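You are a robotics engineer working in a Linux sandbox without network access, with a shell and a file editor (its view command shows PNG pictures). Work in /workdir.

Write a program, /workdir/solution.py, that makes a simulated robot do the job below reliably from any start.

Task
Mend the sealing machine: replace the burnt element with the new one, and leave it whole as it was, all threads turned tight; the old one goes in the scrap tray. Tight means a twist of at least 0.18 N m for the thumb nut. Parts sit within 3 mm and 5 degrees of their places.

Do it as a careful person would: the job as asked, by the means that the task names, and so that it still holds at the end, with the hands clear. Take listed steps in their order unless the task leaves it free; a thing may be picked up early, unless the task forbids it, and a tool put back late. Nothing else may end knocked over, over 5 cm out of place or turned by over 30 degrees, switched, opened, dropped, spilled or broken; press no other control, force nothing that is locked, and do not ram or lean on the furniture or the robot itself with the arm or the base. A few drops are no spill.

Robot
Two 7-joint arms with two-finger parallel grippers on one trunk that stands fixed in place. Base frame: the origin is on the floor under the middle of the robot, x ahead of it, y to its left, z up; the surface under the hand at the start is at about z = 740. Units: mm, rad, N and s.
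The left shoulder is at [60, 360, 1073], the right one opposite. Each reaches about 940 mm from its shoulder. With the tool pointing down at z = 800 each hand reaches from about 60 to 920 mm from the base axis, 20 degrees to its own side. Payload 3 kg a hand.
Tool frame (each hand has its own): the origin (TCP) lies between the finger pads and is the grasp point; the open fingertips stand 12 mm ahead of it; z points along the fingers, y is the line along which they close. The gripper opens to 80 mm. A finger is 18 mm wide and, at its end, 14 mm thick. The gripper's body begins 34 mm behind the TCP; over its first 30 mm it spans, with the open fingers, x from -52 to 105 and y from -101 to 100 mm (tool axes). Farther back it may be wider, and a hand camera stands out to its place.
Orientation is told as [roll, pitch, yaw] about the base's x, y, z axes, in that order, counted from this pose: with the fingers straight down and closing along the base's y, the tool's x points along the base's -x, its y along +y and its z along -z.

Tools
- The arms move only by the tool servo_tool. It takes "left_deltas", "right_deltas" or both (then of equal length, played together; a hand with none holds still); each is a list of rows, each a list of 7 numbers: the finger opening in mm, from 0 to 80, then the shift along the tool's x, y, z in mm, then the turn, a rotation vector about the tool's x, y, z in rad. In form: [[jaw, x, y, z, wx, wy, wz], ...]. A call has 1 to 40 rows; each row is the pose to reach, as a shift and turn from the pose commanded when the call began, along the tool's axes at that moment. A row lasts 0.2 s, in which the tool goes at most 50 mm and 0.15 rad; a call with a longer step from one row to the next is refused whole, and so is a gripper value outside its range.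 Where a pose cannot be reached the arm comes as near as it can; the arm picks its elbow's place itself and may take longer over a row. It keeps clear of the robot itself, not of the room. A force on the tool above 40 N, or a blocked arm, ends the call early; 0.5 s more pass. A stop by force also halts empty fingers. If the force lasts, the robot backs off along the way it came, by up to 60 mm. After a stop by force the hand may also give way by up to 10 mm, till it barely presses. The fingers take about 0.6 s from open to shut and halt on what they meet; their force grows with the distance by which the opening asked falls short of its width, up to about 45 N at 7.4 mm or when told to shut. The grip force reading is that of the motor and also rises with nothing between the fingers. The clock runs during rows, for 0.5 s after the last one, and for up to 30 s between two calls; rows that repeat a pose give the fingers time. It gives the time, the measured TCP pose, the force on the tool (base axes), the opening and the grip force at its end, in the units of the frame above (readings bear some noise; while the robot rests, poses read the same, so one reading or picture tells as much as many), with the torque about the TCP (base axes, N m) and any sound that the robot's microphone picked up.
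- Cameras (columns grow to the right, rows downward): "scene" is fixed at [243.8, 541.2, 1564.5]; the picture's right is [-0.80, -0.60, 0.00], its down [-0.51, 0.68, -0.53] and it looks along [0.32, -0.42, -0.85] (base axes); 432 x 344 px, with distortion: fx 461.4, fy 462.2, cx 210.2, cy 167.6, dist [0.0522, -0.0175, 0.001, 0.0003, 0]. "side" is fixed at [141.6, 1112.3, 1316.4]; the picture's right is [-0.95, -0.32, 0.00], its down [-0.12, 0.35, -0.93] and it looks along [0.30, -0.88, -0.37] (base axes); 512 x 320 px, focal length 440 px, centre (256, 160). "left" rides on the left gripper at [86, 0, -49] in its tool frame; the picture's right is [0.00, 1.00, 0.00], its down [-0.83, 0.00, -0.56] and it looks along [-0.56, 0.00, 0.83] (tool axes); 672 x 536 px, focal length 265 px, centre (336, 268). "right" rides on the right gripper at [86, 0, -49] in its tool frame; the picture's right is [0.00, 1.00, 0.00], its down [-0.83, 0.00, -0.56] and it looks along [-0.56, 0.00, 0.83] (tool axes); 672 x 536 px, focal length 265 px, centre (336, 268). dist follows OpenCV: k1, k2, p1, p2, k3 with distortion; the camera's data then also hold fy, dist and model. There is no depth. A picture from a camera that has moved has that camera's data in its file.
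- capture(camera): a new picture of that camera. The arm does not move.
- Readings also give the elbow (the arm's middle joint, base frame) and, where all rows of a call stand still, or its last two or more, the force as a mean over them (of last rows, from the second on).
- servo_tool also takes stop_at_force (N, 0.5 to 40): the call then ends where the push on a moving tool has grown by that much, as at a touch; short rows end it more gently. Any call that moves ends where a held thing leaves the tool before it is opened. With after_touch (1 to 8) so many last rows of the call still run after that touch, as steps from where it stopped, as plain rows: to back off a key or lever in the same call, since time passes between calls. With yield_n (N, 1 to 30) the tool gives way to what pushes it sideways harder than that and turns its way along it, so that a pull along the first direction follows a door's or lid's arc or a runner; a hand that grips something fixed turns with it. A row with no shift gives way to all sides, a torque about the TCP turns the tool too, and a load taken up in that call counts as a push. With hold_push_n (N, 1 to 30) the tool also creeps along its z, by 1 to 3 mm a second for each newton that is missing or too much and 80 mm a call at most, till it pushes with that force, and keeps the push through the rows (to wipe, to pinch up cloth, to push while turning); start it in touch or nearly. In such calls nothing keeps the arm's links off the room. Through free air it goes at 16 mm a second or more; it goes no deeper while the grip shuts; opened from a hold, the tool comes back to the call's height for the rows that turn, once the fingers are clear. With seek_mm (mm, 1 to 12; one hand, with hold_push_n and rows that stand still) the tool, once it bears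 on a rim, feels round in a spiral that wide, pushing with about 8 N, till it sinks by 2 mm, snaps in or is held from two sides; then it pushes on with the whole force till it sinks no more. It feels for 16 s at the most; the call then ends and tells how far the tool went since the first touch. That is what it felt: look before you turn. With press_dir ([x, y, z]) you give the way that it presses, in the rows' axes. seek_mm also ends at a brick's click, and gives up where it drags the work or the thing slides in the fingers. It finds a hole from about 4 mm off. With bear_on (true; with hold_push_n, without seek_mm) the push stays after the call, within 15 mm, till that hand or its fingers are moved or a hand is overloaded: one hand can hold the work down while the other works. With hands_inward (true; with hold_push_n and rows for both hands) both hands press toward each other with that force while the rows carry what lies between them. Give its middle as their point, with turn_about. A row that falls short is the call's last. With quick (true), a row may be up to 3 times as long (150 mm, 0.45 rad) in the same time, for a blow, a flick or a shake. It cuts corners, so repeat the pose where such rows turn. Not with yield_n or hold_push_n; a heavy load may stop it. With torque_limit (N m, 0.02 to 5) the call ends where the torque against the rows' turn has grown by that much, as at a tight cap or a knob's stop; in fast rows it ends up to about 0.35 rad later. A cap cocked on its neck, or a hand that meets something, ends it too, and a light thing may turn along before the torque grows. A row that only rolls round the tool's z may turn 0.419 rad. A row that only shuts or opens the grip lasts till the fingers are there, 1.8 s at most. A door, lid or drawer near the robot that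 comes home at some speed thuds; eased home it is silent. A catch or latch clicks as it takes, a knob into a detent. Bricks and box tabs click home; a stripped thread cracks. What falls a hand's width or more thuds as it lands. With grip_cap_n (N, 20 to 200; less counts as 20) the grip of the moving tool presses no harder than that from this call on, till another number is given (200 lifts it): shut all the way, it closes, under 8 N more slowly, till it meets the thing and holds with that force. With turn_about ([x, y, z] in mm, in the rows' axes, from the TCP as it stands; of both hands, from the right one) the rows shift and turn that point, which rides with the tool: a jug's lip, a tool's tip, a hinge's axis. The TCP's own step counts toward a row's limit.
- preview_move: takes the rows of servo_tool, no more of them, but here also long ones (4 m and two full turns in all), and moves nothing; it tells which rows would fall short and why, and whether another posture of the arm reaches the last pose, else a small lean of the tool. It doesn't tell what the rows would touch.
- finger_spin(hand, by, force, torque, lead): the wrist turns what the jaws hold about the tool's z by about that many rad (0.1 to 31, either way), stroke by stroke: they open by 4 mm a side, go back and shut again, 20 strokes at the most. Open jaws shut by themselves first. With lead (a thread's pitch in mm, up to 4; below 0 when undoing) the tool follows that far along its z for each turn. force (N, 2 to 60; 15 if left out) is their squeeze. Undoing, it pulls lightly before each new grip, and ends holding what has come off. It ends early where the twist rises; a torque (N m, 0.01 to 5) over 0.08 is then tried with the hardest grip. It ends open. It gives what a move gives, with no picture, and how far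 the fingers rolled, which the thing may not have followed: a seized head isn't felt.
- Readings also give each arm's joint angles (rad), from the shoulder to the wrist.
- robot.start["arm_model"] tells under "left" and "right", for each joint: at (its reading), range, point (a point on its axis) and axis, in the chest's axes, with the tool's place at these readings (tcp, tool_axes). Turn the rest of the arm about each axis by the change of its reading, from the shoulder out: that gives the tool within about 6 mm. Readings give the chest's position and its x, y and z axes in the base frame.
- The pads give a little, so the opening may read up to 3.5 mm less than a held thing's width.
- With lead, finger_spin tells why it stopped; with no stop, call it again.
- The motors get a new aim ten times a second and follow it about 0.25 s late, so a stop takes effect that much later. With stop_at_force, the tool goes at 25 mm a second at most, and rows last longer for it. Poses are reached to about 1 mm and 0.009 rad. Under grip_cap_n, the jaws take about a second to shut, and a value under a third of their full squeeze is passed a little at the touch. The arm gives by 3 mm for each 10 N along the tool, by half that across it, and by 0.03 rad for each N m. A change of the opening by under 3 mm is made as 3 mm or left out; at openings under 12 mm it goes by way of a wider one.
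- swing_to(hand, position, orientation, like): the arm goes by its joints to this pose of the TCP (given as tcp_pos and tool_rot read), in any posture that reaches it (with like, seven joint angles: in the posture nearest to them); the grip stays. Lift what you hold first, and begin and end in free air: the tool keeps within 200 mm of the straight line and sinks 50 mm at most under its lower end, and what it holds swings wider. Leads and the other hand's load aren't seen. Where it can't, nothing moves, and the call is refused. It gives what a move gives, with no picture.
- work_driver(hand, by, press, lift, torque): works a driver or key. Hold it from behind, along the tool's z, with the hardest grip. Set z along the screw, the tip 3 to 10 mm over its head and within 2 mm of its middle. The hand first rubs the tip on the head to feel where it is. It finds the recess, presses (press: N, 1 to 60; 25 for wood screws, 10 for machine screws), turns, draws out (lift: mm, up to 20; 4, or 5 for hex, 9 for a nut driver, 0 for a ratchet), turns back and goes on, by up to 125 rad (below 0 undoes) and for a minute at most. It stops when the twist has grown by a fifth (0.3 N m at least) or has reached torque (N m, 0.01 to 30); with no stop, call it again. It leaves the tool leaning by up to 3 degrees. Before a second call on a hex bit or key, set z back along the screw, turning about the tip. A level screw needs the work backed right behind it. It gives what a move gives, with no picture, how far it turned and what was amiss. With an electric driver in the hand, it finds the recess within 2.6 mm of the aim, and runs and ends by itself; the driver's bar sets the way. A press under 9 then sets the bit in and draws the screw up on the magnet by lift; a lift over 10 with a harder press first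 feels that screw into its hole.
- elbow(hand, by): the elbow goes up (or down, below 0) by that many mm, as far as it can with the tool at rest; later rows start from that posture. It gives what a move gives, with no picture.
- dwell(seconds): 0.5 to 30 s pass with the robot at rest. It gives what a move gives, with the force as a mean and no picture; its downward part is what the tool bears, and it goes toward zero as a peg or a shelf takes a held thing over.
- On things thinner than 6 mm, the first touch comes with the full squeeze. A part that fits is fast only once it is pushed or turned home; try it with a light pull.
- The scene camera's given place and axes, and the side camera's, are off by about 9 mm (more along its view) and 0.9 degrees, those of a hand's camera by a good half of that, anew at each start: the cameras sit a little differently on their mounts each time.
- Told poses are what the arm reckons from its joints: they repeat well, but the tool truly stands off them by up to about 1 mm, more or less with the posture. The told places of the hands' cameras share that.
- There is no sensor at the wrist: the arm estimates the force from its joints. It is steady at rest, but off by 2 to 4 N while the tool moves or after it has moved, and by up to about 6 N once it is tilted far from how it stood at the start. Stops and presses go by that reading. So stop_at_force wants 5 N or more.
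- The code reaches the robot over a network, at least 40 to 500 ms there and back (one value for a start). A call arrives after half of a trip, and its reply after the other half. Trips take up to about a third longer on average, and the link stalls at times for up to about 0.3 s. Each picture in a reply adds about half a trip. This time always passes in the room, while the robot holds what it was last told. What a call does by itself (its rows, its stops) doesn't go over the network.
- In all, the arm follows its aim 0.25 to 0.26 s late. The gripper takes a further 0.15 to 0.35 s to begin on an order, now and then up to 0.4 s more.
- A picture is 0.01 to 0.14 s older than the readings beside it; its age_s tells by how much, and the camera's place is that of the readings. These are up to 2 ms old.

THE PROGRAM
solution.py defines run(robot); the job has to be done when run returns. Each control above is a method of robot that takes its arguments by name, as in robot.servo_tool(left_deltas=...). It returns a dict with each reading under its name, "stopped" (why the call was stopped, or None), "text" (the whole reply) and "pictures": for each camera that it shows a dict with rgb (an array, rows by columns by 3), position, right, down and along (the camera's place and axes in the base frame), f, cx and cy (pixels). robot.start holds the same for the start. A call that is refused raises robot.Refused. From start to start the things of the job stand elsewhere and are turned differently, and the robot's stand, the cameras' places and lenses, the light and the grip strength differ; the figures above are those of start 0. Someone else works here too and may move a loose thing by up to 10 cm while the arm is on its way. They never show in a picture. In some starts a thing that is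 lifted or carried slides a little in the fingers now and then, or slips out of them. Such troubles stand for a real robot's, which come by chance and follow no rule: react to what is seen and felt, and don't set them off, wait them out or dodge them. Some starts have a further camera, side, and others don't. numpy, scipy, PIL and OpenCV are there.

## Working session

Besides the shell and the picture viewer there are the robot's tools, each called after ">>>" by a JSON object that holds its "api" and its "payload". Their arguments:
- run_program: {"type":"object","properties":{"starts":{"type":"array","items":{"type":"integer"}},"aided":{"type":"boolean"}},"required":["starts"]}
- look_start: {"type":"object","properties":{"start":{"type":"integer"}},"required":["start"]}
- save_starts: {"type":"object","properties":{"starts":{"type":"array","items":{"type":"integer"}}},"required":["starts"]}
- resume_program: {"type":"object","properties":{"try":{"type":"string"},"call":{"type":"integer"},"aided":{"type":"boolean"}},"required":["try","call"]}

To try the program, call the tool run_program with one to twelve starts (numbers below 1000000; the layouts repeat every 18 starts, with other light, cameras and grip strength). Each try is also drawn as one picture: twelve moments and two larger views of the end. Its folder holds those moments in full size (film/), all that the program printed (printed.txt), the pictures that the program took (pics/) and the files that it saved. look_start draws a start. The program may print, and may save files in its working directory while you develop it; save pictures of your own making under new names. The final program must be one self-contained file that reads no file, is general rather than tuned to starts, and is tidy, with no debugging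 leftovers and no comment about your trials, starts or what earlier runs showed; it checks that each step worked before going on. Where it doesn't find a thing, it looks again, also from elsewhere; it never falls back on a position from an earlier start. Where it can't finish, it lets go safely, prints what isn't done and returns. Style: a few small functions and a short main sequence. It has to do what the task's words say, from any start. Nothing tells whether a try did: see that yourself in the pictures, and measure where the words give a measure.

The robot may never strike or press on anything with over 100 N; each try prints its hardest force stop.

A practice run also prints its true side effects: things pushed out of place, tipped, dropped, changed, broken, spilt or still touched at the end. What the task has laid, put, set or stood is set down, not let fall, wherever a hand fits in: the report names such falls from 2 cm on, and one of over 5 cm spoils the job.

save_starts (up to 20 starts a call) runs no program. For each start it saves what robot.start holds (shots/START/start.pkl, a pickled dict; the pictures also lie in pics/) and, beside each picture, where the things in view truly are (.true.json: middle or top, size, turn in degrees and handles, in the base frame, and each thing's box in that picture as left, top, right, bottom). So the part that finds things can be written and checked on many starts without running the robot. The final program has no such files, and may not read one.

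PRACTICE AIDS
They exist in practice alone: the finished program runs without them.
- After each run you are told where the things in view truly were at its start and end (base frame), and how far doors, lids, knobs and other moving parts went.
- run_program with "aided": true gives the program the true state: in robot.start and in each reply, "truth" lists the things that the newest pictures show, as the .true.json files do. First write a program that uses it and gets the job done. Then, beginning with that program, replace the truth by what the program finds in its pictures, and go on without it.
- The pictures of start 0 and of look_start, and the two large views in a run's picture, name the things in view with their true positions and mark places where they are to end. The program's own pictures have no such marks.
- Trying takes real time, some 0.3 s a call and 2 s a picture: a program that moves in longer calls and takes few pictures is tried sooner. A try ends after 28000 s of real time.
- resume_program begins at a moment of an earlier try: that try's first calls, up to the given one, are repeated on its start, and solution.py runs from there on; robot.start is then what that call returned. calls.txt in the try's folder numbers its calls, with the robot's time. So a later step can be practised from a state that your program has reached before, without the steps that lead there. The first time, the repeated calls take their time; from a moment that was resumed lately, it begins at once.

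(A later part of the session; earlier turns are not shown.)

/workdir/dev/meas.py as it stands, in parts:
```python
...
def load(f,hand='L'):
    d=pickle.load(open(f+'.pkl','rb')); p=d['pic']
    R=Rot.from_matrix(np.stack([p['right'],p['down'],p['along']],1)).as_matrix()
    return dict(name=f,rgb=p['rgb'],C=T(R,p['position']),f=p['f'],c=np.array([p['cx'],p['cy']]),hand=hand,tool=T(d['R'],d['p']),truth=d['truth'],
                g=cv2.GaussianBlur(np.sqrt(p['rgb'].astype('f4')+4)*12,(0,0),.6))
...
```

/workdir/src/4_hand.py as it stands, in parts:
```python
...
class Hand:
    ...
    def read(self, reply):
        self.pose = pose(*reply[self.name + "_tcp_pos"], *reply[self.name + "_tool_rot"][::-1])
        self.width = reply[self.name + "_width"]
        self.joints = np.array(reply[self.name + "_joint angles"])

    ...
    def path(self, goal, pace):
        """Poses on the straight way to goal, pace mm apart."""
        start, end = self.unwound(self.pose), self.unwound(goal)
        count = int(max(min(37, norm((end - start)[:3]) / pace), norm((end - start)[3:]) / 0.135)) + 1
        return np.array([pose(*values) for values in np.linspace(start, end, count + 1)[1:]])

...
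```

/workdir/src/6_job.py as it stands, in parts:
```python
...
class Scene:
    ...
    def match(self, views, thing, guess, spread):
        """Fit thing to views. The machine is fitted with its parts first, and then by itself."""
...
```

```bash
cd /workdir; sed -n 231,600p src/6_*
```

```text
        for spread in ROUGHLY, [2, 2, 2, 0.01, 0.005, 0.005]:
            sights = [inv(view.camera) @ fit([view], machine.pose, self.pieces(machine), spread)[0]
                      for view in views]
            result = least_squares(mismatch, np.zeros(9), x_scale="jac")
            hand.mount = pose(*result.x[:6])
            machine.put(machine.pose @ pose(*result.x[6:8], 0, result.x[8]))
        if np.abs(result.fun[:-6]).max() > 1.5:
            hand.mount = np.eye(4)
            raise Trouble("the views of the machine do not agree")


class Handling(Scene):
    """Ways of taking parts up and setting them down."""

    def withdraw(self):
        """Take the hands that bear no part out of the way, and open them."""
        for hand in self.hands:
            if any(map(self.holds, self.borne_by(hand))):
                continue
            if hand.jaw < hand.width - 2:
                hand.grip(hand.width + 8)
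            if norm(hand.pose - hand.home) > 10:
                hand.travel(hand.home)
            if hand.jaw < 80:
                hand.grip(80)

    def holds(self, part):
        """Whether part is in the fingers. One that has slipped out is to be sought below them."""
        if part.carrier is part.hand and part.hand.width < 5:
            self.lose(part)
        return part.carrier is part.hand

    def lose(self, part):
        part.put(level(part.pose, TABLE))
        part.astray = True

    def grasp_pose(self, part):
        """The hand's pose on a part. A nut is always gripped at the height of its thread's end."""
        grasp, ground = part.pose @ part.grip, BED + part.seat[2, 3] if part.carrier else TABLE
        return level(grasp, max(grasp[2, 3], ground + part.grip[2, 3]))

    def approach(self, hand, grasp, opening):
        """Bring the open fingers to just above grasp."""
        above = grasp @ pose(z=max(38, BED + 24 - grasp[2, 3]))
        hand.jaw = opening
        hand.move(raised(above, max(above[2, 3], CARRY - 20)))
        hand.move(above, 20)

    def reach_for(self, part):
        """Bring the open fingers round a part. From close by, the press arm's hinge is out of sight."""
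        hand, spread = part.hand, ACROSS if part is self.arm else CLOSELY
        if part.carrier is self.machine:
            view = self.find_seat(part)
            if not self.refine(view, part, CLOSELY, PERCHED, [part.pose]):
                self.lose(part)
                raise Trouble(f"the {part.name} is not in its place")
        else:
            places = part.pose @ part.turns()
            room = np.minimum(self.chart.room(hand, places @ part.stand), 20)
            part.put(places[(room + 15 * (np.arange(len(room)) == 0)).argmax()])
            self.find(part)
        self.approach(hand, self.grasp_pose(part), part.width + 20)
        self.measure(hand.look(), part, spread)
        hand.move(self.grasp_pose(part), 3, stop_at_force=8)
        self.measure(hand.look(), part, spread)
        miss = (hand.pose - self.grasp_pose(part))[:3, 3]
        if max(norm(miss[:2]), miss[2]) > 4:
            part.astray = part.carrier is None
            raise Trouble(f"the fingers did not get round the {part.name}")
        hand.settle(self.grasp_pose(part), 40)

    def lift(self, part, offset):
        """Raise a part that has been gripped, and that lies at offset in the fingers."""
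        hand = part.hand
        gripped = -5 < hand.width - part.width < (10 if part.astray else 3)
        if not gripped or hand.rise(3, 1, stop_at_force=18):
            hand.grip(hand.width + 12)
            part.astray = part.carrier is None
            raise Trouble(f"the {part.name} does not come up")
        if part.carrier is None and part.pose[2, 3] < TABLE + 8:
            self.chart.bare |= part.covers(GRID, 30) & ~self.chart.unknown
        part.put(part.nearest(hand.pose @ offset, hand.pose), hand)
        hand.rise(part.entry, 3)
        hand.rise(CARRY - hand.pose[2, 3], 25)

    def take(self, part):
        if part.astray:
            return self.retrieve(part)
        self.reach_for(part)
        if part in self.nuts and part.carrier is self.machine:
            self.unscrew(part)
        else:
            part.hand.grip(0, part.squeeze)
        x, _, z = (inv(part.hand.pose) @ part.pose)[:3, 3]
        self.lift(part, inv(part.grip) if part in self.nuts else pose(x, 0, z))

    def look_round(self, part):
        """Find a part that has gone astray, from three sides of where it is thought to be."""
        hand, (x, y), views = part.hand, part.pose[:2, 3], []
        for yaw in hand.posture(part.pose)[1] + hand.side * np.pi / 4 + np.array([-1, 0, 1]):
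            stands = np.array([pose(x, y, CARRY + 50, yaw) @ pose(-back, aside) for aside, back
                               in product((0, 45, -45, 90, -90), (20, 60, 100))])
            hand.travel(stands[np.minimum(self.chart.room(hand, stands), 20).argmax()])
            views.append(hand.look())
        if not self.spot_fallen(views, part):
            self.search(hand, part)
            raise Trouble(f"the {part.name} was not near by")
        seat = self.machine.pose @ part.seat
        if part.lying == UPRIGHT and part.apart(seat, part.nearest(part.pose, seat)) < 7:
            part.put(part.nearest(part.pose, seat), self.machine)

    def get_at(self, part, goal, opening):
        """Bring the fingers down to goal, at a part that does not lie as it should."""
        hand, part.astray = part.hand, True
        hand.travel(raised(goal @ pose(z=50), CARRY))
        self.approach(hand, goal, opening)
        hand.move(goal, 3, stop_at_force=8)
        if norm((hand.pose - goal)[:3, 3]) > 8:
            raise Trouble(f"the fingers did not get at the {part.name}")

    def retrieve(self, part):
        """Pick up a part that has gone astray. If the fingers have no room, draw it out first."""
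        try:
            grasp, opening = self.chart.free_grip(part)
        except Trouble:
            self.drag(part)
            raise
        self.get_at(part, grasp, opening)
        part.hand.grip(0, part.squeeze)
        self.lift(part, inv(grasp) @ part.pose)
        self.inspect(part, ASKEW)

    def drag(self, part):
        """Slide a part over the table, with the shut fingers pressed on its top."""
        hand, (press, shift) = part.hand, self.chart.free_drag(part)
        self.get_at(part, press, 0)
        hand.rise(-12, 1, stop_at_force=5)
        hand.play(inv(hand.pose) @ hand.path(shift @ hand.pose, 2), hold_push_n=8)
        part.put(shift @ part.pose)

    def topple(self, part):
        """Tip a part that lies on its side over, with a gently rising stroke of one finger."""
        hand, (_, _, top) = part.hand, part.high
        way = level(part.pose, TABLE + 12) @ [pose(0, 9, 0.55 * top), pose(0, 41, 1.1 * top)]
        start, end = max(way, way @ HALF_TURN, key=lambda way: -abs(hand.posture(way[0])[2]))
        self.get_at(part, start, part.width + 26)
        hand.move(end, 1, stop_at_force=15)

    def turn_over(self, part):
        """Lift a part that lies on its back by one end, and lay it down end over end."""
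        hand, place = part.hand, level(part.pose, TABLE)
        rooms = self.chart.room_to_turn(part, place[None])
        first, *way, last = place @ part.somersaults()[rooms.argmax()]
        width = 59 if part is self.arm else part.width
        self.get_at(part, first, width + 17)
        hand.grip(0, 20)
        if abs(hand.width - width) > 4:
            raise Trouble(f"the fingers missed the end of the {part.name}")
        for step in way:
            hand.move(step, 10, stop_at_force=20)
        hand.move(last, 2, stop_at_force=6)
        hand.grip(width + 17)
        part.put(place @ HALF_TURN)

    def bring(self, part, place, carrier):
        """Carry part to just above place."""
        hand, above = part.hand, raised(place @ part.hold(), CARRY)
        (hand.move if self.chart.lets_through(part, hand.path(above, 30)) else hand.travel)(above)
        for height in part.entry + 8, part.entry + 2:
            self.inspect(part, SLID)
            if carrier and norm(coords(part.offset)[4:]) > 0.11:
                raise Trouble(f"the {part.name} has swung in the fingers")
            if hand.move(pose(z=height) @ place @ part.hold(), 5, stop_at_force=10):
                raise Trouble(f"something is in the way of the {part.name}")

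    def lower(self, part, place):
        """Lower part till it touches. Tells how far from the height of place it then is."""
        hand, goal = part.hand, place @ part.hold()
        hand.settle(goal, part.high[0])
        hand.rise((goal - hand.pose)[2, 3] - 8, 1, stop_at_force=6)
        return abs(hand.pose - goal)[2, 3]

    def insert(self, part, place):
        """Lower part into its seat, feeling for the way in. Tells whether it got there."""
        hand, goal = part.hand, place @ part.hold()
        if part is self.arm:
            hand.move(pose(z=27) @ goal, 2, stop_at_force=10)
            hand.settle(goal, part.high[0])
            hand.wiggle_down((hand.pose - goal)[2, 3] - 17)
            return self.lower(part, place) < 6.5
        gap = self.lower(part, place)
        for _ in range(2):
            if gap > 2.5:
                hand.feel_in()
                gap = abs(hand.pose - goal)[2, 3]
        return gap < 3.5

    def set_down(self, part, place, carrier=None):
        """Carry part to place, lower it till it rests there, and let go."""
        hand = part.hand
        self.bring(part, place, carrier)
        if carrier is None:
            self.lower(part, place)
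        jammed = carrier is not None and not self.insert(part, place)
        if jammed or not self.holds(part):
            hand.rise(part.entry, 4)
            raise Trouble(f"the {part.name} does not go down")
        hand.grip(hand.width + 10, part.squeeze)
        rolled = abs(coords(part.pose)[5]) > 0.35
        part.put(place, carrier)
        part.astray = rolled
        if part in self.nuts and carrier:
            self.run_down(part)
        hand.move(hand.pose @ pose(z=30), 10)

    def unscrew(self, nut):
        """Turn a nut till a light pull lifts it. It stays in the fingers."""
        hand, middle = nut.hand, self.grasp_pose(nut)
        turns = np.clip((nut.seat - nut.offset)[2, 3], 0, THREAD) + 0.4
        for _ in range(10):
            hand.twirl(middle, turns, nut.width)
            before = hand.pose
            hand.rise(3, 1, stop_at_force=12)
            if (hand.pose - before)[2, 3] > 1.6:
                return
            turns = 0.7
        raise Trouble("a thumb nut does not come off")

    def run_down(self, nut):
        """Screw a nut down till it all but bears: tightened alone, it would tip the frame up."""
        nut.hand.twirl(self.grasp_pose(nut), 0.5 - THREAD, nut.width)
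        nut.hand.grip(nut.width + 8)
        nut.offset = nut.home

    def check_seat(self, view, part):
        self.measure(view, part)
        if part.apart(part.home, part.offset) > (4.5 if part is self.arm else 2.8):
            raise Trouble(f"the {part.name} does not sit right")
        part.offset = part.home


class Bench(Handling):
    """The steps of the job. Each checks its result, and can be begun anew after trouble."""

    def survey(self):
        """Calibrate both cameras on the machine, and find the new element and the tray."""
        self.withdraw()
        for hand, thing in zip(self.hands, (self.new, self.tray)):
            view = hand.look()
            hand.cast = table_colour(view)
            hand.front[0] = np.clip(Chart(view, []).edge + 110, 420, 560)
            persist(self.calibrate, hand)
            self.search(hand, thing)
            hand.travel(hand.home)
        self.rest.put(level(self.new.pose, TABLE))

    def prepare(self, part):
        """Clear the bench of both hands, chart the table, and find part if it has gone astray."""
        self.withdraw()
        view = part.hand.look()
        self.chart = Chart(view, self.known())
        if part.astray:
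            self.look_round(part)
            self.chart = Chart(view, self.known())

    def park(self, part):
        """Lay part on the table, where it is easy to pick up again."""
        if not self.holds(part):
            self.prepare(part)
            self.take(part)
        self.set_down(part, self.chart.free_place(part))
        if not part.astray:
            self.find(part)
            if part.lying != UPRIGHT:
                (self.topple if part.lying == ON_SIDE else self.turn_over)(part)
        if part.astray:
            raise Trouble(f"the {part.name} may not be upright yet")

    def in_tray(self, part):
        ends = apply(part.pose, [part.low, part.high])
        return self.tray.covers(ends).all() and ends[:, 2].max() < TABLE + 24

    def scrap(self, part):
        hand, tray = part.hand, self.tray
        spots = np.array([turn @ pose(x, 0, 4) for x in (0, 12, -12) for turn in tray.turns()])

        def room(grip):
            return np.minimum(self.chart.room(hand, tray.pose @ spots @ grip), 30)

        if not self.holds(part):
            self.prepare(part)
            if self.in_tray(part):
                return
            if not part.astray:
                grips = [pose(x, 0, 14.5) for x in (0, 30, -30, 65)]
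                part.grip = max(grips, key=lambda grip: room(grip).max())
            self.take(part)
        grip = inv(part.offset)
        self.locate(hand, tray, spots[room(grip).argmax()] @ grip)
        self.set_down(part, tray.pose @ spots[room(grip).argmax()])
        part.astray = True
        self.measure(self.locate(hand, tray, inv(tray.pose) @ hand.pose), part)
        if not self.in_tray(part):
            raise Trouble(f"the {part.name} is not in the tray")

    def refit(self, part):
        if self.holds(part) or part.astray or part.lying != UPRIGHT:
            self.park(part)
        self.prepare(part)
        self.find_seat(part)
        self.take(part)
        self.set_down(part, self.machine.pose @ part.seat, self.machine)
        self.check_seat(self.find_seat(part), part)

    def tighten(self, nut):
        if nut.carrier is not self.machine or (nut.offset - nut.home)[2, 3] > 2.8:
            self.refit(nut)
        self.withdraw()
        self.reach_for(nut)
        hand, middle = nut.hand, self.grasp_pose(nut)
        for _ in range(8):
            hand.twirl(middle, -0.5, nut.width)
            hand.grip(nut.width + 8)
            hand.move(middle @ pose(yaw=0.4))
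            if hand.wrench(TIGHT):
                hand.move(middle)
                nut.offset = level(nut.offset, nut.home[2, 3])
                return self.check_seat(hand.look(), nut)
        raise Trouble("a thumb nut does not get tight")

    def finish(self):
        """Put down whatever is still in the fingers, and take the hands away."""
        for part in filter(self.holds, self.parts):
            persist(self.park, part, tries=3)
        self.withdraw()


def run(robot):
    bench = Bench(robot)
    fittings = [bench.arm, *bench.nuts, bench.frame, bench.cover]
    steps = [(bench.park, part) for part in fittings] + [(bench.scrap, bench.old)]
    steps += [(bench.refit, part) for part in [bench.new, *fittings[:0:-1]]]
    steps += [(bench.tighten, nut) for nut in bench.nuts] + [(bench.refit, bench.arm)]
    try:
        bench.survey()
        while steps:
            persist(*steps[0])
            steps.pop(0)
    except (Trouble, robot.Refused) as trouble:
        left = ", ".join(f"{step.__name__} the {part.name}" for step, part in steps)
        print(f"Stopped: {trouble}. Not done: {left}.")
    try:
        bench.finish()
    except (Trouble, robot.Refused) as trouble:
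        print(f"The hands are not clear: {trouble}.")
```

```bash
cd /workdir; ls runs | tail -30; cat dev/patch.py; cat dev/res.sh; cat dev/xr.py; cat dev/fin.py; cat dev/lg.py
```

```text
033_start25
034_start34
034_start35
034_start36
034_start37
034_start38
034_start39
034_start40
034_start41
034_start42
034_start43
035_start38
036_start38
037_start44
037_start45
037_start46
037_start47
037_start48
037_start49
037_start50
037_start51
037_start52
037_start53
038_start48
039_start47
040_start47
041_start53
042_start53
043_start53
044_start46


# ---- development logging
import pickle, time, traceback
np.set_printoptions(suppress=True, precision=2, linewidth=200)
_S = np.array([1, 1, 1, 1e3, 1e3, 1e3]); _st = dict(n=0, calls=0, t=0, bench=None)
def _log(*a):
    with open('log.txt', 'a') as f: print(*a, file=f)
def _c(m): return ' '.join(f'{v:.1f}' for v in coords(m)[:3]) + ' | ' + ' '.join(f'{v:.0f}' for v in coords(m)[3:] * 1e3)
class _Robot:
    def __init__(s, r): s.r, s.start, s.Refused = r, r.start, r.Refused
    def servo_tool(s, **k):
        o = s.r.servo_tool(**k); _st['calls'] += 1; _st['t'] = o['time']; h = 'left' if 'left_deltas' in k else 'right'
        x = [l for l in o['text'].split('\n') if not l.startswith(('left', 'right', 'chest', 'time', 'stops so far', 'head pan'))]
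        _log(f"  c{_st['calls']} t{o['time']:.0f} {h[0]} n{len(k[h+'_deltas'])}", {a: b for a, b in k.items() if 'deltas' not in a} or '', o[h+'_tcp_pos'], o[h+'_tool_rot'][::-1], 'w', o[h+'_width'], 'F', o[h+'_force'], 'Tz', o[h+'_wrist_torque'][2], 'j3', o[h+'_joint angles'][2], 'ey', round(o[h+'_elbow'][1]), ('X ' + ' '.join(x)[:200]) if ''.join(x) else '')
        return o
    def swing_to(s, **k):
        h = k['hand']
        try: o = s.r.swing_to(**k)
        except s.Refused as e: _log('!! REFUSED swing', k, e); raise
        _st['calls'] += 1
        x = [l for l in o['text'].split('\n') if not l.startswith(('left', 'right', 'chest', 'time', 'stops so far', 'head pan'))]
        _log(f"  c{_st['calls']} t{o['time']:.0f} {h[0]} swing", o[h+'_tcp_pos'], 'j3', o[h+'_joint angles'][2], 'ey', round(o[h+'_elbow'][1]), ('X ' + ' '.join(x)[:200]) if ''.join(x) else ''); return o
    def finger_spin(s, **k):
        o = s.r.finger_spin(**k); _st['calls'] += 1; h = k['hand']
        x = [l for l in o['text'].split('\n') if not l.startswith(('left', 'right', 'chest', 'time', 'stops so far', 'head pan'))]
        _log(f"  c{_st['calls']} t{o['time']:.0f} {h[0]} spin", o[h+'_tcp_pos'], o[h+'_tool_rot'][2], 'X ' + ' '.join(x)[:200]); return o
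    def dwell(s, **k): _st['calls'] += 1; return s.r.dwell(**k)
    def capture(s, **k):
        o = s.r.capture(**k); _st['calls'] += 1; _st['truth'] = o.get('truth'); return o
_look = Hand.look
def look(self):
    v = _look(self); _st['n'] += 1; v.n = _st['n']; b = _st['bench']
    pic = dict(rgb=cv2.imencode('.png', v.rgb)[1], f=v.focal, cx=v.centre[0], cy=v.centre[1], position=v.told[:3, 3], right=v.told[:3, 0], down=v.told[:3, 1], along=v.told[:3, 2])
    pickle.dump(dict(pic=pic, pose=self.pose, width=self.width, mount=self.mount, cast=self.cast, truth=_st['truth'], hand=self.name, state=_state(b)), open(f'v{v.n}.pkl', 'wb'))
    _log(f"LOOK v{v.n} c{_st['calls']} {self.name}", _c(self.pose)); return v
Hand.look = look
def _all(b): return [b.machine, b.tray, b.rest, *b.parts]
def _state(b):
    return dict(things=[(None if t.carrier is None else t.carrier.name, None if t.offset is None else t.offset.tolist()) for t in _all(b)], grip=b.old.grip.tolist(), astray=[p.astray for p in b.parts], lying=[p.lying for p in b.parts], front=[h.front.tolist() for h in b.hands],
                hands=[(h.mount.tolist(), list(map(float, h.cast)), h.bracket.tolist(), float(h.jaw)) for h in b.hands])
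_fit = fit
def fit(views, guess, pieces, spread, others=()):
    p, q = _fit(views, guess, pieces, spread, others); view = views[0]
    if spread is FALLEN or len(views) > 1 and spread is LYING or (spread is SLID or spread is ASKEW) and q < .6: return p, q
    name = [t.name for t in _all(_st['bench']) if t.solids is pieces[0][1]][-1]
    _log(f"   FIT v{view.n} {name} s{spread[0]:.0f} q{q:.2f} at", _c(p), ' d', _c(inv(guess) @ p)); return p, q
def _traced(name):
    f = getattr(Bench, name)
    def g(self, *a):
        _st['bench'] = self
        _log(f"== {name} {getattr(a[0], 'name', '') if a else ''} c{_st['calls']} t{_st['t']:.0f} cpu{time.process_time():.0f}")
        if name in ('park', 'scrap', 'refit', 'tighten'): pickle.dump(_state(self), open(f"s{_st['calls']}.pkl", 'wb'))
        try: return f(self, *a)
        except Trouble as e: _log('!! TROUBLE', name, e); raise
        finally:
            if a and isinstance(a[0], Part) and a[0].offset is not None: _log('   ->', name, getattr(a[0].carrier, 'name', None), _c(a[0].offset))
    g.__name__ = name; setattr(Bench, name, g)
for _n in 'survey calibrate park scrap refit take tighten retrieve set_down drag topple turn_over look_round'.split(): _traced(_n)
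_run = run
def run(robot):
    try: _run(_Robot(robot))
    except Exception: _log(traceback.format_exc()); raise
    _log('END', _st['t'], _st['calls'], time.process_time())
# usage: res.sh statefile skip count [extra.py]
cd /workdir; cat src/[1-6]_*.py dev/patch.py > solution.py; python3 -c "print('STATE =',repr(open('$1','rb').read())); print('SKIP, COUNT = $2, $3')" >> solution.py; cat dev/xr.py $4 >> solution.py; python3 -c "import solution"

# resume from a saved state: skip SKIP steps, do COUNT steps
def _restore(b):
    st=pickle.loads(STATE); _st['bench']=b
    who={'left':b.hands[0],'right':b.hands[1],'machine':b.machine,None:None}
    for t,(c,o) in zip(_all(b),st['things']): t.carrier=who[c]; t.offset=None if o is None else np.array(o)
    for h,(m,c,br,j) in zip(b.hands,st['hands']): h.mount,h.cast,h.bracket,h.jaw=np.array(m),np.array(c),np.array(br),j
    for p,a in zip(b.parts,st.get('astray',[False]*9)): p.astray=a
    for p,a in zip(b.parts,st.get('lying',[0]*9)):
        p.lay(a)
        if p.offset is not None and p.pose[2,2]<0: p.put(level(p.pose,TABLE)); p.astray=True
    for h,f in zip(b.hands,st.get('front',[[480,300,900],[480,-250,900]])): h.front=np.array(f)
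    if any(p.astray for p in b.parts):
        h=[p.hand for p in b.parts if p.astray][0]; b.withdraw(); b.chart=Chart(h.look(),b.known())
Bench.survey=_restore
_persist=persist; _k=[0]
def persist(action,*a,**k):
    if action.__name__ in ('park','scrap','refit','tighten'):
        _k[0]+=1
        if not SKIP<_k[0]<=SKIP+COUNT: return
    return _persist(action,*a,**k)
_run2=run
def run(robot):
    robot.start['pictures']={h:dict(position=[0,0,0],right=[1,0,0],down=[0,1,0],along=[0,0,1]) for h in ('left','right')}
    _run2(robot)
import sys,glob,pickle,os,re,numpy as np
for d in sorted(glob.glob('/workdir/runs/'+sys.argv[1])):
    n=1; T=[]
    while os.path.exists(f'{d}/v{n}.pkl'): T.append(pickle.load(open(f'{d}/v{n}.pkl','rb'))['truth'] or []); n+=1
    def rel(name,Ts):
        o=[]
        for ts in Ts:
            m=[t for t in ts if t['name']=='sealing machine' and 'centre' in t]; p=[t for t in ts if t['name']==name and 'centre' in t]
            if m and p:
                a=np.radians(m[0]['yaw']); r=np.subtract(p[0]['centre'],m[0]['centre']); o.append([r[0]*np.cos(a)+r[1]*np.sin(a),-r[0]*np.sin(a)+r[1]*np.cos(a),r[2]])
        return np.mean(o,0) if o else np.full(3,np.nan)
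    print(d.split('/')[-1],'|'.join(f"{k.split()[-1]} "+' '.join(f'{x:4.1f}' for x in rel(k,T[-8:] if k!='press arm' else T[-1:])-rel(k.replace('new','burnt') if k!='new element' else 'tape cover',T[:8])) for k in ('tape cover','clamp frame','press arm')))
import sys,re
# lg.py RUN MODE FROM TO ; modes: s steps, f fits and contacts, a all
run=sys.argv[1]; mode=sys.argv[2] if len(sys.argv)>2 else 'f'; a=int(sys.argv[3]) if len(sys.argv)>3 else 0; b=int(sys.argv[4]) if len(sys.argv)>4 else 10**9
c=0
for l in open(f'/workdir/runs/{run}/log.txt'):
    l=l.rstrip(); m=re.search(r'\bc(\d+)\b',l)
    if m: c=int(m[1])
    if not a<=c<=b: continue
    if l.startswith('  c'):
        if mode!='a' and not (' X ' in l or 'stop_at' in l or 'hold_push' in l or 'grip_cap' in l): continue
        l=re.sub(r"[\[\],{}']",'',l).replace('stop_at_force:','saf').replace('grip_cap_n:','cap').replace('the force on the tool changed by as much as was asked','touch')
        l=re.sub(r'; the comm.*','',l); l=re.sub(r' Tz \S+ j3 \S+ ey -?\d+','',l); l=re.sub(r'stopped in row (\d+) \(\w+ hand\):',r'r\1',l); l=re.sub(r' t\d+ ',' ',l)[:170]
    if l.startswith('LOOK') and mode!='a': continue
    if mode=='s' and ('FIT' in l or l.startswith('  c')): continue
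    m=re.search(r'FIT.* s20 q(\S+)',l)
    if m and float(m[1])<.45: continue
    print(re.sub(' +',' ',l.replace('FIT ','')))
```

```bash
cd /workdir; python3 dev/fin.py 'runs/03[4-7]*' 2>&1 | tail -50; grep -n "frame" runs/037_start46/log.txt | tail -40
```

```text
297:== park clamp frame c161 t482 cpu39
302:== take clamp frame c165 t488 cpu40
310:   FIT v35 clamp frame s3 q0.80 at 674.4 51.0 800.3 | -1780 -0 -0  d -0.1 -0.4 0.3 | -5 -0 -0
314:   FIT v36 clamp frame s3 q0.75 at 674.6 50.9 800.3 | -1780 -1 -1  d 0.1 0.3 -0.0 | -0 -1 -1
317:   FIT v37 clamp frame s3 q0.71 at 674.9 50.8 800.5 | -1780 -1 -1  d 0.0 0.3 0.2 | 0 -0 0
324:== set_down clamp frame c178 t512 cpu42
330:   FIT v38 clamp frame s2 q0.74 at 488.1 529.9 885.9 | -1542 1 -2  d 0.0 0.2 -0.2 | 0 3 -3
333:   FIT v39 clamp frame s2 q0.69 at 486.7 530.7 767.0 | -1542 1 -5  d -0.0 -0.0 -0.0 | -0 -1 -3
346:   FIT v40 clamp frame s3 q0.64 at 487.0 530.1 740.1 | -1541 -0 -0  d -0.0 0.2 0.1 | -1 -0 -0
347:   FIT v40 clamp frame s3 q0.64 at 487.0 530.1 740.1 | -1541 -1 -0  d 0.0 -0.0 0.0 | -0 -0 -0
638:== refit clamp frame c381 t866 cpu56
650:== take clamp frame c388 t881 cpu57
656:   FIT v82 clamp frame s3 q0.68 at 487.0 530.2 740.1 | -1541 -1 -0  d -0.1 -0.0 -0.0 | 0 -0 -0
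657:   FIT v82 clamp frame s3 q0.68 at 487.0 530.2 740.0 | -1541 -2 -0  d 0.0 0.0 -0.0 | 0 -0 -0
661:   FIT v83 clamp frame s3 q0.84 at 487.0 529.4 739.8 | -1542 -3 -1  d 0.7 -0.0 -0.2 | -1 -2 -0
664:   FIT v84 clamp frame s3 q0.69 at 487.1 529.6 740.5 | -1542 -1 -1  d -0.2 0.2 0.7 | 0 2 -1
670:== set_down clamp frame c402 t908 cpu58
678:   FIT v85 clamp frame s2 q0.69 at 674.7 50.4 886.2 | -1779 -5 -3  d 0.1 0.2 0.1 | -1 -3 -2
681:   FIT v86 clamp frame s2 q0.67 at 675.1 51.2 827.4 | -1779 4 -2  d 0.0 0.0 -0.0 | 0 1 -2
701:   FIT v87 clamp frame s3 q0.86 at 673.7 51.9 800.2 | -1772 -0 -0  d 0.0 -0.8 0.2 | 1 -0 -0
```

```bash
cd /workdir; python3 dev/fin.py '03[4-7]*' 2>&1 | tail -50; python3 dev/lg.py 037_start46 a 402 425
```

```text
034_start34 cover -0.7 -0.7  0.0|frame  0.0  0.0  0.0|arm -0.7 -0.7  0.0
034_start35 cover  1.0  0.2  0.0|frame -1.2  0.8  0.0|arm -0.6 -2.2  0.0
034_start36 cover  0.8  0.1  0.0|frame  0.8  0.1  0.0|arm  1.2 -0.6  0.0
034_start37 cover  0.8  1.8  0.0|frame -0.5  1.3  0.0|arm  0.4  0.9  0.0
034_start38 cover  0.3  1.4  0.0|frame -1.1  1.7  0.0|arm 341.3 403.1 -74.0
034_start39 cover -0.2  1.0  0.0|frame -0.2  1.0  0.0|arm  0.0  0.0  0.0
034_start40 cover  0.0  1.4  0.0|frame  0.0  1.4  0.0|arm  0.7  0.7  0.0
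034_start41 cover  0.7  2.1  0.0|frame -1.1  0.9  0.0|arm  1.1 -0.9  0.0
034_start42 cover  0.6  1.3  0.0|frame -1.3  0.6  0.0|arm -0.6 -1.3  0.0
034_start43 cover  0.5  1.2  0.0|frame  0.5  1.3  0.0|arm  0.9  0.4  0.0
035_start38 cover  0.0  0.0  0.0|frame  0.0  0.0  0.0|arm 60.0 -82.8 145.0
036_start38 cover  0.0  0.0  0.0|frame  0.0  0.0  0.0|arm -305.9 -269.0 74.0
037_start44 cover -0.2  2.2  0.0|frame -1.1  1.7  0.0|arm  0.3  1.4  0.0
037_start45 cover  0.9  0.7  0.0|frame -0.1  0.6  0.0|arm  0.9  0.9  0.0
037_start46 cover -3.4  1.3  0.0|frame -1.2  0.8  0.0|arm 461.7 165.6 -74.0
037_start47 cover -242.1 155.7 -58.0|frame -500.6 -160.5 -60.0|arm 390.2 345.8 -71.0
037_start48 cover  0.9  0.4  0.0|frame  0.0  0.0  0.0|arm 379.4 306.6 -74.0
037_start49 cover  0.3 -1.0  0.0|frame -1.3  0.1  0.0|arm -1.3 -0.2  0.0
037_start50 cover -1.9  1.1  0.0|frame -0.9  1.1  0.0|arm  0.1  2.0  0.0
037_start51 cover  0.0  0.0  0.0|frame  0.0  0.0  0.0|arm  0.0  0.0  0.0
037_start52 cover -0.1 -0.4  0.0|frame -0.2  1.1  0.0|arm  0.6  0.6  0.0
037_start53 cover -361.8 114.0 -58.0|frame -559.8 -166.3 -60.0|arm 361.4 208.6 -71.0
 c402 l n7 485.8 558.3 900.4 -1.541 0.002 -0.005 w 47.5 F 0.3 0.0 -1.9
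 -> take left 27.9 0.0 -13.0 | -0 0 -0
== set_down clamp frame c402 t908 cpu58
 c403 l n8 505.9 299.5 900.3 -1.541 0.0 -0.005 w 47.5 F 0.5 0.4 -1.5
 c404 l swing 505.8 299.7 900.3 j3 0.264 ey 350
 c405 l n4 505.9 299.8 899.8 -1.77 0.0 0.0 w 47.5 F -0.1 0.1 -1.2
 c406 l swing 505.8 299.8 899.9 j3 0.265 ey 350
 c407 l n9 680.4 78.3 899.4 -1.778 -0.002 0.0 w 47.5 F 0.1 -1.1 -1.9
 c408 l swing 680.4 78.2 899.3 j3 0.023 ey 261
LOOK v85 c409 left 680.3 77.9 899.0 | -1778 -2 -1
 v85 clamp frame s2 q0.69 at 674.7 50.4 886.2 | -1779 -5 -3 d 0.1 0.2 0.1 | -1 -3 -2
 c410 l n14 saf 10 680.8 79.0 840.2 -1.777 0.005 0.002 w 47.5 F -0.2 1.0 -1.3
LOOK v86 c411 left 680.6 78.6 840.4 | -1778 6 2
 v86 clamp frame s2 q0.67 at 675.1 51.2 827.4 | -1779 4 -2 d 0.0 0.0 -0.0 | 0 1 -2
 c412 l n4 saf 10 680.2 79.1 834.2 -1.768 0.002 0.009 w 47.5 F -0.3 0.1 -0.8
 c413 l n3 679.5 78.2 833.7 -1.777 0.002 0.009 w 47.5 F -0.7 -0.1 -0.5
 c414 l n3 681.0 78.6 834.3 -1.777 0.002 0.009 w 47.5 F -0.1 0.0 -0.9
 c415 l n3 679.7 78.4 833.5 -1.777 0.002 0.009 w 47.5 F 0.4 -0.5 -0.8
 c416 l n3 680.5 77.9 834.1 -1.777 0.002 0.009 w 47.5 F 0.1 0.6 -1.6
 c417 l n3 680.5 79.3 834.0 -1.772 0.0 0.005 w 47.5 F -0.4 -0.4 -1.8
 c418 l n3 679.8 78.5 833.6 -1.772 -0.001 0.005 w 47.5 F -0.4 0.3 -1.9
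 c419 l n31 saf 6 680.3 78.5 823.6 -1.772 0.0 0.005 w 47.5 F 0.3 0.3 -0.8 X r13 touch
 c420 l n2 hold_push_n: 8 seek_mm: 3 679.2 79.6 813.0 -1.775 -0.007 -0.005 w 47.5 F 4.8 -1.6 2.5 X the left tool went since the first touch: -1.5 1.5 -0.3
 c421 l n2 cap 200 679.2 79.6 813.0 -1.775 -0.007 -0.005 w 57.6 F 1.5 0.2 -1.2
 c422 l n5 678.4 80.4 839.1 -1.792 -0.002 -0.012 w 57.6 F 0.9 0.2 -0.5
 -> set_down machine 0.0 0.0 2.0 | 0 0 0
 c423 l n7 678.0 80.8 900.8 -1.792 -0.002 -0.012 w 57.6 F 0.3 -0.3 -1.0
 c424 l n3 680.8 78.2 899.1 -1.775 -0.007 -0.005 w 57.6 F 0.6 0.2 -0.2
LOOK v87 c425 left 680.9 78.1 899.0 | -1776 -5 -4
 v87 machine s3 q0.67 at 673.9 51.9 798.2 | -1770 -1 -0 d -0.6 -1.1 0.2 | 5 -1 -0
 v87 machine s1 q0.82 at 674.5 51.8 798.2 | -1773 -0 0 d -0.0 0.6 0.0 | -3 0 0
 v87 machine s3 q0.67 at 673.9 51.9 798.2 | -1770 -1 -0 d 0.0 -0.6 0.2 | 2 -1 -0
 v87 machine s1 q0.82 at 674.5 51.8 798.2 | -1773 -0 -0 d -0.0 0.6 0.0 | -2 0 0
 v87 clamp frame s3 q0.86 at 673.7 51.9 800.2 | -1772 -0 -0 d 0.0 -0.8 0.2 | 1 -0 -0
 -> refit machine 0.0 0.0 2.0 | 0 0 0
== refit thumb nut c425 t958 cpu60
```

```bash
cd /workdir; for d in runs/03[4-7]* runs/02*; do echo -n "$d: "; python3 - <<EOF
import re
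L=open('$d/log.txt').read() if __import__('os').path.exists('$d/log.txt') else ''
out=[];cur=None
for l in L.split('\n'):
    m=re.match(r'== (refit|park|scrap|tighten) (.*) c\d+',l)
    if m: cur=m[1]+' '+m[2]
    if 'seek_mm' in l: out.append(cur.split()[-1])
print(out)
EOF
done 2>&1 | grep -v "\[\]"
```

```text
runs/034_start35: ['nut']
runs/034_start36: ['frame', 'nut']
runs/034_start40: ['nut']
runs/034_start41: ['cover']
runs/037_start44: ['frame']
runs/037_start45: ['cover', 'frame', 'nut']
runs/037_start46: ['cover', 'frame']
runs/037_start48: ['frame', 'nut']
runs/037_start49: ['nut']
runs/037_start50: ['nut', 'nut']
runs/037_start52: ['cover', 'nut']
runs/021_start1: ['nut']
runs/021_start14: ['frame']
runs/022_start1: ['nut']
runs/022_start2: ['element']
runs/022_start5: ['nut', 'arm']
runs/022_start6: ['nut', 'arm', 'arm']
runs/022_start7: ['nut', 'arm']
runs/023_start0: ['nut', 'arm', 'arm', 'arm', 'arm']
runs/023_start10: ['nut']
runs/023_start12: ['nut', 'arm']
runs/023_start4: ['nut', 'nut']
runs/023_start9: ['nut', 'arm']
runs/024_start13: ['nut', 'nut']
runs/024_start17: ['nut']
runs/024_start27: ['nut', 'nut']
runs/026_start21: ['nut']
runs/026_start26: ['cover']
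```

```bash
cd /workdir; cat > dev/bias.py <<'EOF'
import sys,glob,re,numpy as np
from collections import defaultdict
D=defaultdict(list)
for d in sorted(sum([glob.glob('/workdir/runs/'+g) for g in sys.argv[1:]],[])):
    cur=None; seen=set(); k=0
    for l in open(d+'/log.txt'):
        m=re.match(r'== (refit|park|scrap|tighten) (.*) c\d+',l)
        if m: cur=(m[1],m[2]); k=0; down=False
        if l.startswith('== set_down'): down=True; k=0
        m=re.match(r'\s+FIT v\d+ (.*) s(\d+) q(\S+) at .* d (\S+) (\S+) (\S+) \| (\S+)',l)
        if m and cur and m[1]==cur[1] and m[2]=='3':
            if cur[0] in('park','scrap') and not down and k<3: D[(cur[1],'take',k)].append([float(x) for x in m.groups()[3:]]); k+=1
            if cur[0]=='refit' and down: D[(cur[1],'check',0)].append([float(x) for x in m.groups()[3:]])
for k,v in sorted(D.items()):
    v=np.array(v); print(k,len(v),np.median(v,0).round(2),(1.48*np.median(abs(v-np.median(v,0)),0)).round(2))
EOF
python3 dev/bias.py '034*' '037*'; cat dev/cov.py; python3 - <<'EOF'
import pickle,json
d=pickle.load(open('/workdir/runs/037_start46/v87.pkl','rb'))
for t in d['truth']: print({k:v for k,v in t.items() if k!='box'})
d=pickle.load(open('/workdir/runs/037_start46/v35.pkl','rb'))
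for t in d['truth']: print({k:v for k,v in t.items() if k!='box'})
EOF
```

```text
('clamp frame', 'check', 0) 17 [0.  0.3 0.2 0. ] [0.15 0.59 0.15 2.96]
('clamp frame', 'take', 0) 19 [-0.1  0.   0.3 -4. ] [0.3  0.44 0.15 4.44]
('clamp frame', 'take', 1) 19 [0.1 0.1 0.3 0. ] [0.3  0.3  0.15 1.48]
('clamp frame', 'take', 2) 19 [0.  0.  0.1 0. ] [0.15 0.3  0.15 1.48]
('new element', 'check', 0) 18 [0.2 0.3 0.  1. ] [0.37 0.52 0.   2.22]
('new element', 'take', 0) 9 [0. 0. 0. 0.] [0.15 0.   0.   0.  ]
('press arm', 'check', 0) 17 [-0.3 -0.3  0.   1. ] [1.04 1.04 0.15 1.48]
('press arm', 'take', 0) 39 [0. 0. 0. 0.] [0.15 0.15 0.   1.48]
('press arm', 'take', 1) 16 [ 0.  -0.3  0.   0. ] [0.81 0.59 0.3  1.48]
('press arm', 'take', 2) 15 [ 0.1 -0.1  0.  -1. ] [0.15 0.59 0.59 1.48]
('tape cover', 'check', 0) 18 [0.25 0.3  0.2  0.  ] [0.59 0.81 0.15 2.96]
('tape cover', 'take', 0) 28 [0.2 0.  0.1 0. ] [0.15 0.15 0.15 1.48]
('tape cover', 'take', 1) 19 [-0.1  0.   0.4  0. ] [0.15 0.15 0.15 0.  ]
('tape cover', 'take', 2) 19 [-0.1  0.1  0.2  0. ] [0.3  0.15 0.15 0.  ]
('thumb nut', 'check', 0) 33 [0. 0. 0. 0.] [0.15 0.15 0.   0.  ]
('thumb nut', 'take', 0) 40 [0. 0. 0. 0.] [0.15 0.15 0.   0.  ]
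('thumb nut', 'take', 1) 39 [0.  0.1 0.  0. ] [0.3  0.15 0.   0.  ]
('thumb nut', 'take', 2) 39 [0. 0. 0. 0.] [0.3  0.15 0.   0.  ]
exec(open('/workdir/dev/lib.py').read())
import re,os
for d in sorted(glob.glob('/workdir/runs/'+sys.argv[1])):
    run=d.split('/')[-1]; log=open(d+'/log.txt').read()
    m=re.search(r'== refit tape cover(.*?)== refit clamp frame',log,re.S)
    if not m: continue
    out=[]
    for blk in m[1].split('-> set_down machine')[1:]:
        f=re.search(r'FIT v(\d+) tape cover s3 q(\S+) at .* d (\S+) (\S+) (\S+) \| (\S+)',blk)
        if not f: continue
        v=pickle.load(open(f'{d}/v{f[1]}.pkl','rb')); T={t['name']:t for t in v['truth'] if 'centre' in t}
        e=T.get('new element'); cv=T.get('tape cover')
        if not e or not cv: out.append(f'meas {f[3]} {f[4]} yaw {f[6]} q{f[2]}'); continue
        a=np.radians(T['sealing machine']['yaw']); r=np.subtract(cv['centre'],e['centre'])
        out.append(f"meas {f[3]} {f[4]} yaw {f[6]} q{f[2]} true {r[0]*np.cos(a)+r[1]*np.sin(a):.1f} {-r[0]*np.sin(a)+r[1]*np.cos(a):.1f}")
    print(run,' || '.join(out))
{'name': 'sealing machine', 'centre': [664.0, 33.0, 795.0], 'size': [330.0, 92.0, 111.0], 'yaw': -102.0, 'tilt': 0, 'foot_top_z': [740.0, 851.0]}
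{'name': 'new element', 'centre': [674.0, 51.0, 802.0], 'size': [199.0, 15.0, 9.0], 'yaw': -102.0, 'tilt': 0, 'foot_top_z': [798.0, 807.0]}
{'name': 'tape cover', 'centre': [675.0, 54.0, 804.0], 'size': [160.0, 38.0, 13.0], 'yaw': -102.0, 'tilt': 0, 'foot_top_z': [798.0, 811.0]}
{'name': 'clamp frame', 'centre': [674.0, 52.0, 805.0], 'size': [266.0, 48.0, 10.0], 'yaw': -102.0, 'tilt': 0, 'foot_top_z': [800.0, 810.0]}
{'name': 'press arm', 'centre': [740.0, -402.0, 763.0], 'size': [330.0, 60.0, 46.0], 'yaw': -142.0, 'tilt': 0, 'foot_top_z': [740.0, 786.0]}
{'name': 'thumb nut', 'centre': [471.0, 208.0, 746.0], 'size': [26.0, 26.0, 12.0], 'yaw': 78.0, 'tilt': 0, 'foot_top_z': [740.0, 752.0]}
{'name': 'thumb nut', 'centre': [459.0, -200.0, 746.0], 'size': [26.0, 26.0, 12.0], 'yaw': 0.0, 'tilt': 0, 'foot_top_z': [740.0, 752.0]}
{'name': 'burnt element', 'centre': [583.0, -291.0, 748.0], 'size': [199.0, 15.0, 9.0], 'yaw': -163.0, 'tilt': 0, 'foot_top_z': [744.0, 753.0]}
{'name': 'scrap tray', 'top': [583.0, -291.0, 744.0], 'size': [90.0, 240.0], 'yaw': 107.0}
{'name': 'leaflet', 'centre': [874.0, 84.0, 873.0], 'size': [420.0, 193.0, 265.0], 'yaw': -88.0, 'tilt': 0, 'foot_top_z': [740.0, 1005.0]}
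{'name': 'spares rest', 'centre': [522.0, 291.0, 748.0], 'size': [50.0, 220.0, 16.0], 'yaw': -115.0, 'tilt': 0, 'foot_top_z': [740.0, 756.0]}
{'name': 'scrap tray', 'centre': [583.0, -291.0, 752.0], 'size': [100.0, 250.0, 25.0], 'yaw': -73.0, 'tilt': 0, 'foot_top_z': [740.0, 765.0]}
{'name': 'sealing machine', 'centre': [665.0, 33.0, 795.0], 'size': [330.0, 92.0, 111.0], 'yaw': -102.0, 'tilt': 0, 'foot_top_z': [740.0, 851.0]}
{'name': 'new element', 'centre': [522.0, 291.0, 760.0], 'size': [199.0, 15.0, 9.0], 'yaw': -25.0, 'tilt': 0, 'foot_top_z': [756.0, 765.0]}
{'name': 'tape cover', 'centre': [675.0, 51.0, 804.0], 'size': [160.0, 38.0, 13.0], 'yaw': -102.0, 'tilt': 0, 'foot_top_z': [798.0, 811.0]}
{'name': 'clamp frame', 'centre': [674.0, 51.0, 805.0], 'size': [266.0, 48.0, 10.0], 'yaw': -102.0, 'tilt': 0, 'foot_top_z': [800.0, 810.0]}
{'name': 'press arm', 'centre': [740.0, -402.0, 763.0], 'size': [330.0, 60.0, 46.0], 'yaw': -142.0, 'tilt': 0, 'foot_top_z': [740.0, 786.0]}
{'name': 'thumb nut', 'centre': [471.0, 208.0, 746.0], 'size': [26.0, 26.0, 12.0], 'yaw': 78.0, 'tilt': 0, 'foot_top_z': [740.0, 752.0]}
{'name': 'thumb nut', 'centre': [459.0, -200.0, 746.0], 'size': [26.0, 26.0, 12.0], 'yaw': 0.0, 'tilt': 0, 'foot_top_z': [740.0, 752.0]}
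{'name': 'burnt element', 'centre': [675.0, 51.0, 802.0], 'size': [199.0, 15.0, 9.0], 'yaw': -102.0, 'tilt': 0, 'foot_top_z': [798.0, 807.0]}
{'name': 'scrap tray', 'top': [583.0, -291.0, 744.0], 'size': [90.0, 240.0], 'yaw': 107.0}
{'name': 'leaflet', 'centre': [874.0, 84.0, 873.0], 'size': [420.0, 193.0, 265.0], 'yaw': -88.0, 'tilt': 0, 'foot_top_z': [740.0, 1005.0]}
{'name': 'spares rest', 'centre': [522.0, 291.0, 748.0], 'size': [50.0, 220.0, 16.0], 'yaw': -115.0, 'tilt': 0, 'foot_top_z': [740.0, 756.0]}
{'name': 'scrap tray', 'centre': [583.0, -291.0, 752.0], 'size': [100.0, 250.0, 25.0], 'yaw': -73.0, 'tilt': 0, 'foot_top_z': [740.0, 765.0]}
```

```bash
cd /workdir; for r in 034_start36 037_start44 037_start45 037_start46 037_start48 034_start41 037_start52; do echo $r; grep -B1 "seek_mm" runs/$r/log.txt | grep -v "^--" | sed -E "s/[][,{}']//g; s/ Tz .* X/ X/; s/stopped in row.*//; s/stop_at_force/saf/; s/hold_push_n: 8 seek_mm: 3/seek/" | cut -c1-170; done; python3 dev/cov.py '03[47]*'
```

```text
034_start36
  c359 t850 l n31 saf: 6 586.8 57.8 827.5 -2.036 -0.071 0.011 w 47.5 F -0.3 2.2 1.1 X 
  c360 t853 l n2 seek 587.5 57.0 816.4 -2.031 -0.071 -0.002 w 47.5 F -1.0 0.3 0.7 X the left tool went since the first touch: 0.4 -0.5 -10.7 
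  c446 t1074 r n23 saf: 6 521.3 -72.6 829.4 1.105 0.007 -0.003 w 24.6 F -0.4 0.9 1.2 X 
  c447 t1086 r n2 seek 521.9 -71.8 821.9 1.103 0.005 0.004 w 24.6 F -0.8 2.1 0.2 X the right tool went since the first touch: -0.1 0.0 -0.3 
037_start44
  c364 t960 l n31 saf: 6 501.5 67.1 828.9 -2.143 -0.019 0.0 w 47.5 F -3.2 0.7 -1.0 X 
  c365 t963 l n2 seek 502.3 67.3 815.3 -2.133 0.023 -0.004 w 47.5 F -2.3 1.4 -1.3 X the left tool went since the first touch: 0.8 0.3 -13.6 
037_start45
  c345 t788 l n25 saf: 6 361.9 40.8 823.3 -1.579 0.004 0.004 w 20.4 F -1.0 0.0 -0.1 X 
  c346 t793 l n2 seek 359.9 40.4 814.3 -1.581 0.014 0.004 w 20.4 F -1.0 0.5 -1.0 X the left tool went since the first touch: -2.1 -0.2 -9.0 
  c388 t863 l n32 saf: 6 360.7 69.7 825.2 -1.583 -0.002 0.003 w 47.7 F 0.1 -0.7 0.6 X 
  c389 t867 l n2 seek 361.0 69.7 814.1 -1.576 -0.012 0.0 w 47.7 F -2.1 -0.6 2.9 X the left tool went since the first touch: 0.1 0.1 -11.0 
  c484 t1094 r n23 saf: 6 358.7 -76.0 831.5 1.565 -0.003 0.002 w 24.6 F 0.1 2.0 -2.1 X 
  c485 t1097 r n2 seek 358.5 -74.9 824.0 1.567 -0.005 0.0 w 24.6 F -0.6 1.6 -2.7 X the right tool went since the first touch: -0.4 1.2 -7.5 
037_start46
  c336 t789 l n25 saf: 6 674.7 50.6 822.1 -1.775 0.002 -0.003 w 20.5 F 0.5 -0.2 0.0 X 
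  c337 t799 l n2 seek 677.4 55.0 812.6 -1.773 0.005 -0.002 w 20.5 F -1.1 -0.1 0.8 X the left tool went since the first touch: 1.9 4.8 -1.0 
  c419 t934 l n31 saf: 6 680.3 78.5 823.6 -1.772 0.0 0.005 w 47.5 F 0.3 0.3 -0.8 X 
  c420 t952 l n2 seek 679.2 79.6 813.0 -1.775 -0.007 -0.005 w 47.5 F 4.8 -1.6 2.5 X the left tool went since the first touch: -1.5 1.5 -0.3
037_start48
  c364 t949 l n31 saf: 6 599.4 45.0 825.5 -1.969 -0.002 0.007 w 47.7 F -0.5 0.4 0.2 X 
  c365 t954 l n2 seek 598.7 43.8 814.3 -1.967 0.009 0.007 w 47.7 F -0.4 1.3 0.5 X the left tool went since the first touch: -0.9 -1.0 -11.1 
  c446 t1191 r n22 saf: 6 544.0 -87.5 830.7 1.171 0.004 -0.005 w 24.7 F -1.0 0.9 1.7 X 
  c447 t1197 r n2 seek 543.5 -87.8 824.0 1.177 -0.004 -0.005 w 24.7 F 0.9 3.6 2.4 X the right tool went since the first touch: 0.0 0.0 0.0 
034_start41
  c377 t947 l n24 saf: 6 426.1 113.7 823.8 -1.704 0.002 0.0 w 20.3 F -1.2 0.6 1.1 X 
  c378 t951 l n2 seek 424.2 112.9 814.9 -1.712 0.004 -0.002 w 20.3 F -0.3 0.8 1.3 X the left tool went since the first touch: -1.8 -0.8 -8.9 
037_start52
  c363 t860 l n24 saf: 6 644.9 13.3 823.7 -2.416 0.008 0.005 w 20.5 F -1.4 -0.9 0.7 X 
  c364 t878 l n2 seek 642.5 10.4 814.7 -2.407 -0.002 0.008 w 20.5 F 2.2 -1.7 8.2 X the left tool went since the first touch: -2.7 -2.4 -0.1
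  c475 t1077 l n23 saf: 6 732.5 90.6 829.7 -2.416 -0.002 -0.002 w 24.9 F -1.0 -0.5 0.2 X 
  c476 t1083 l n2 seek 732.8 90.8 822.9 -2.407 0.0 -0.003 w 24.4 F -1.0 -1.3 1.7 X the left tool went since the first touch: 0.4 0.3 -0.2 
034_start34 meas 0.2 -0.3 yaw 2 q0.87 true -0.0 0.0
034_start35 meas 1.0 0.3 yaw 2 q0.87 true 1.0 0.2
034_start36 meas 0.1 1.3 yaw 0 q0.93 true 0.9 0.5
034_start37 meas 0.5 0.3 yaw 2 q0.86 true 0.0 0.0
034_start38 meas 0.5 0.6 yaw 0 q0.88 true -0.5 0.8
034_start39 meas 0.2 -0.2 yaw 3 q0.90 true -1.0 -0.2
034_start40 meas -0.3 0.3 yaw 2 q0.84 true -0.7 0.7
034_start41 meas 1.0 1.3 yaw -1 q0.91 true 0.9 1.1
034_start42 meas 0.8 0.5 yaw 1 q0.93 true 0.9 0.3
034_start43 meas 0.6 -0.1 yaw 5 q0.88 true 0.4 -0.9
037_start44 meas -0.4 0.8 yaw -2 q0.92 true -0.5 0.8
037_start45 meas 0.7 1.5 yaw 1 q0.91 true 1.0 1.0
037_start46 meas -5.0 1.6 yaw -0 q0.95 true -5.3 0.9 || meas -0.3 -0.6 yaw -6 q0.94 true -0.8 -1.2
037_start48 meas 0.3 -0.5 yaw -7 q0.91 true -0.0 0.0
037_start49 meas 0.1 -0.5 yaw -0 q0.91 true 1.4 0.3
037_start50 meas -0.3 0.5 yaw -2 q0.94 true 0.0 0.0
037_start52 meas 2.8 1.3 yaw -0 q0.88 true 2.7 1.6 || meas 0.1 0.3 yaw -4 q0.88 true -0.0 0.0
```

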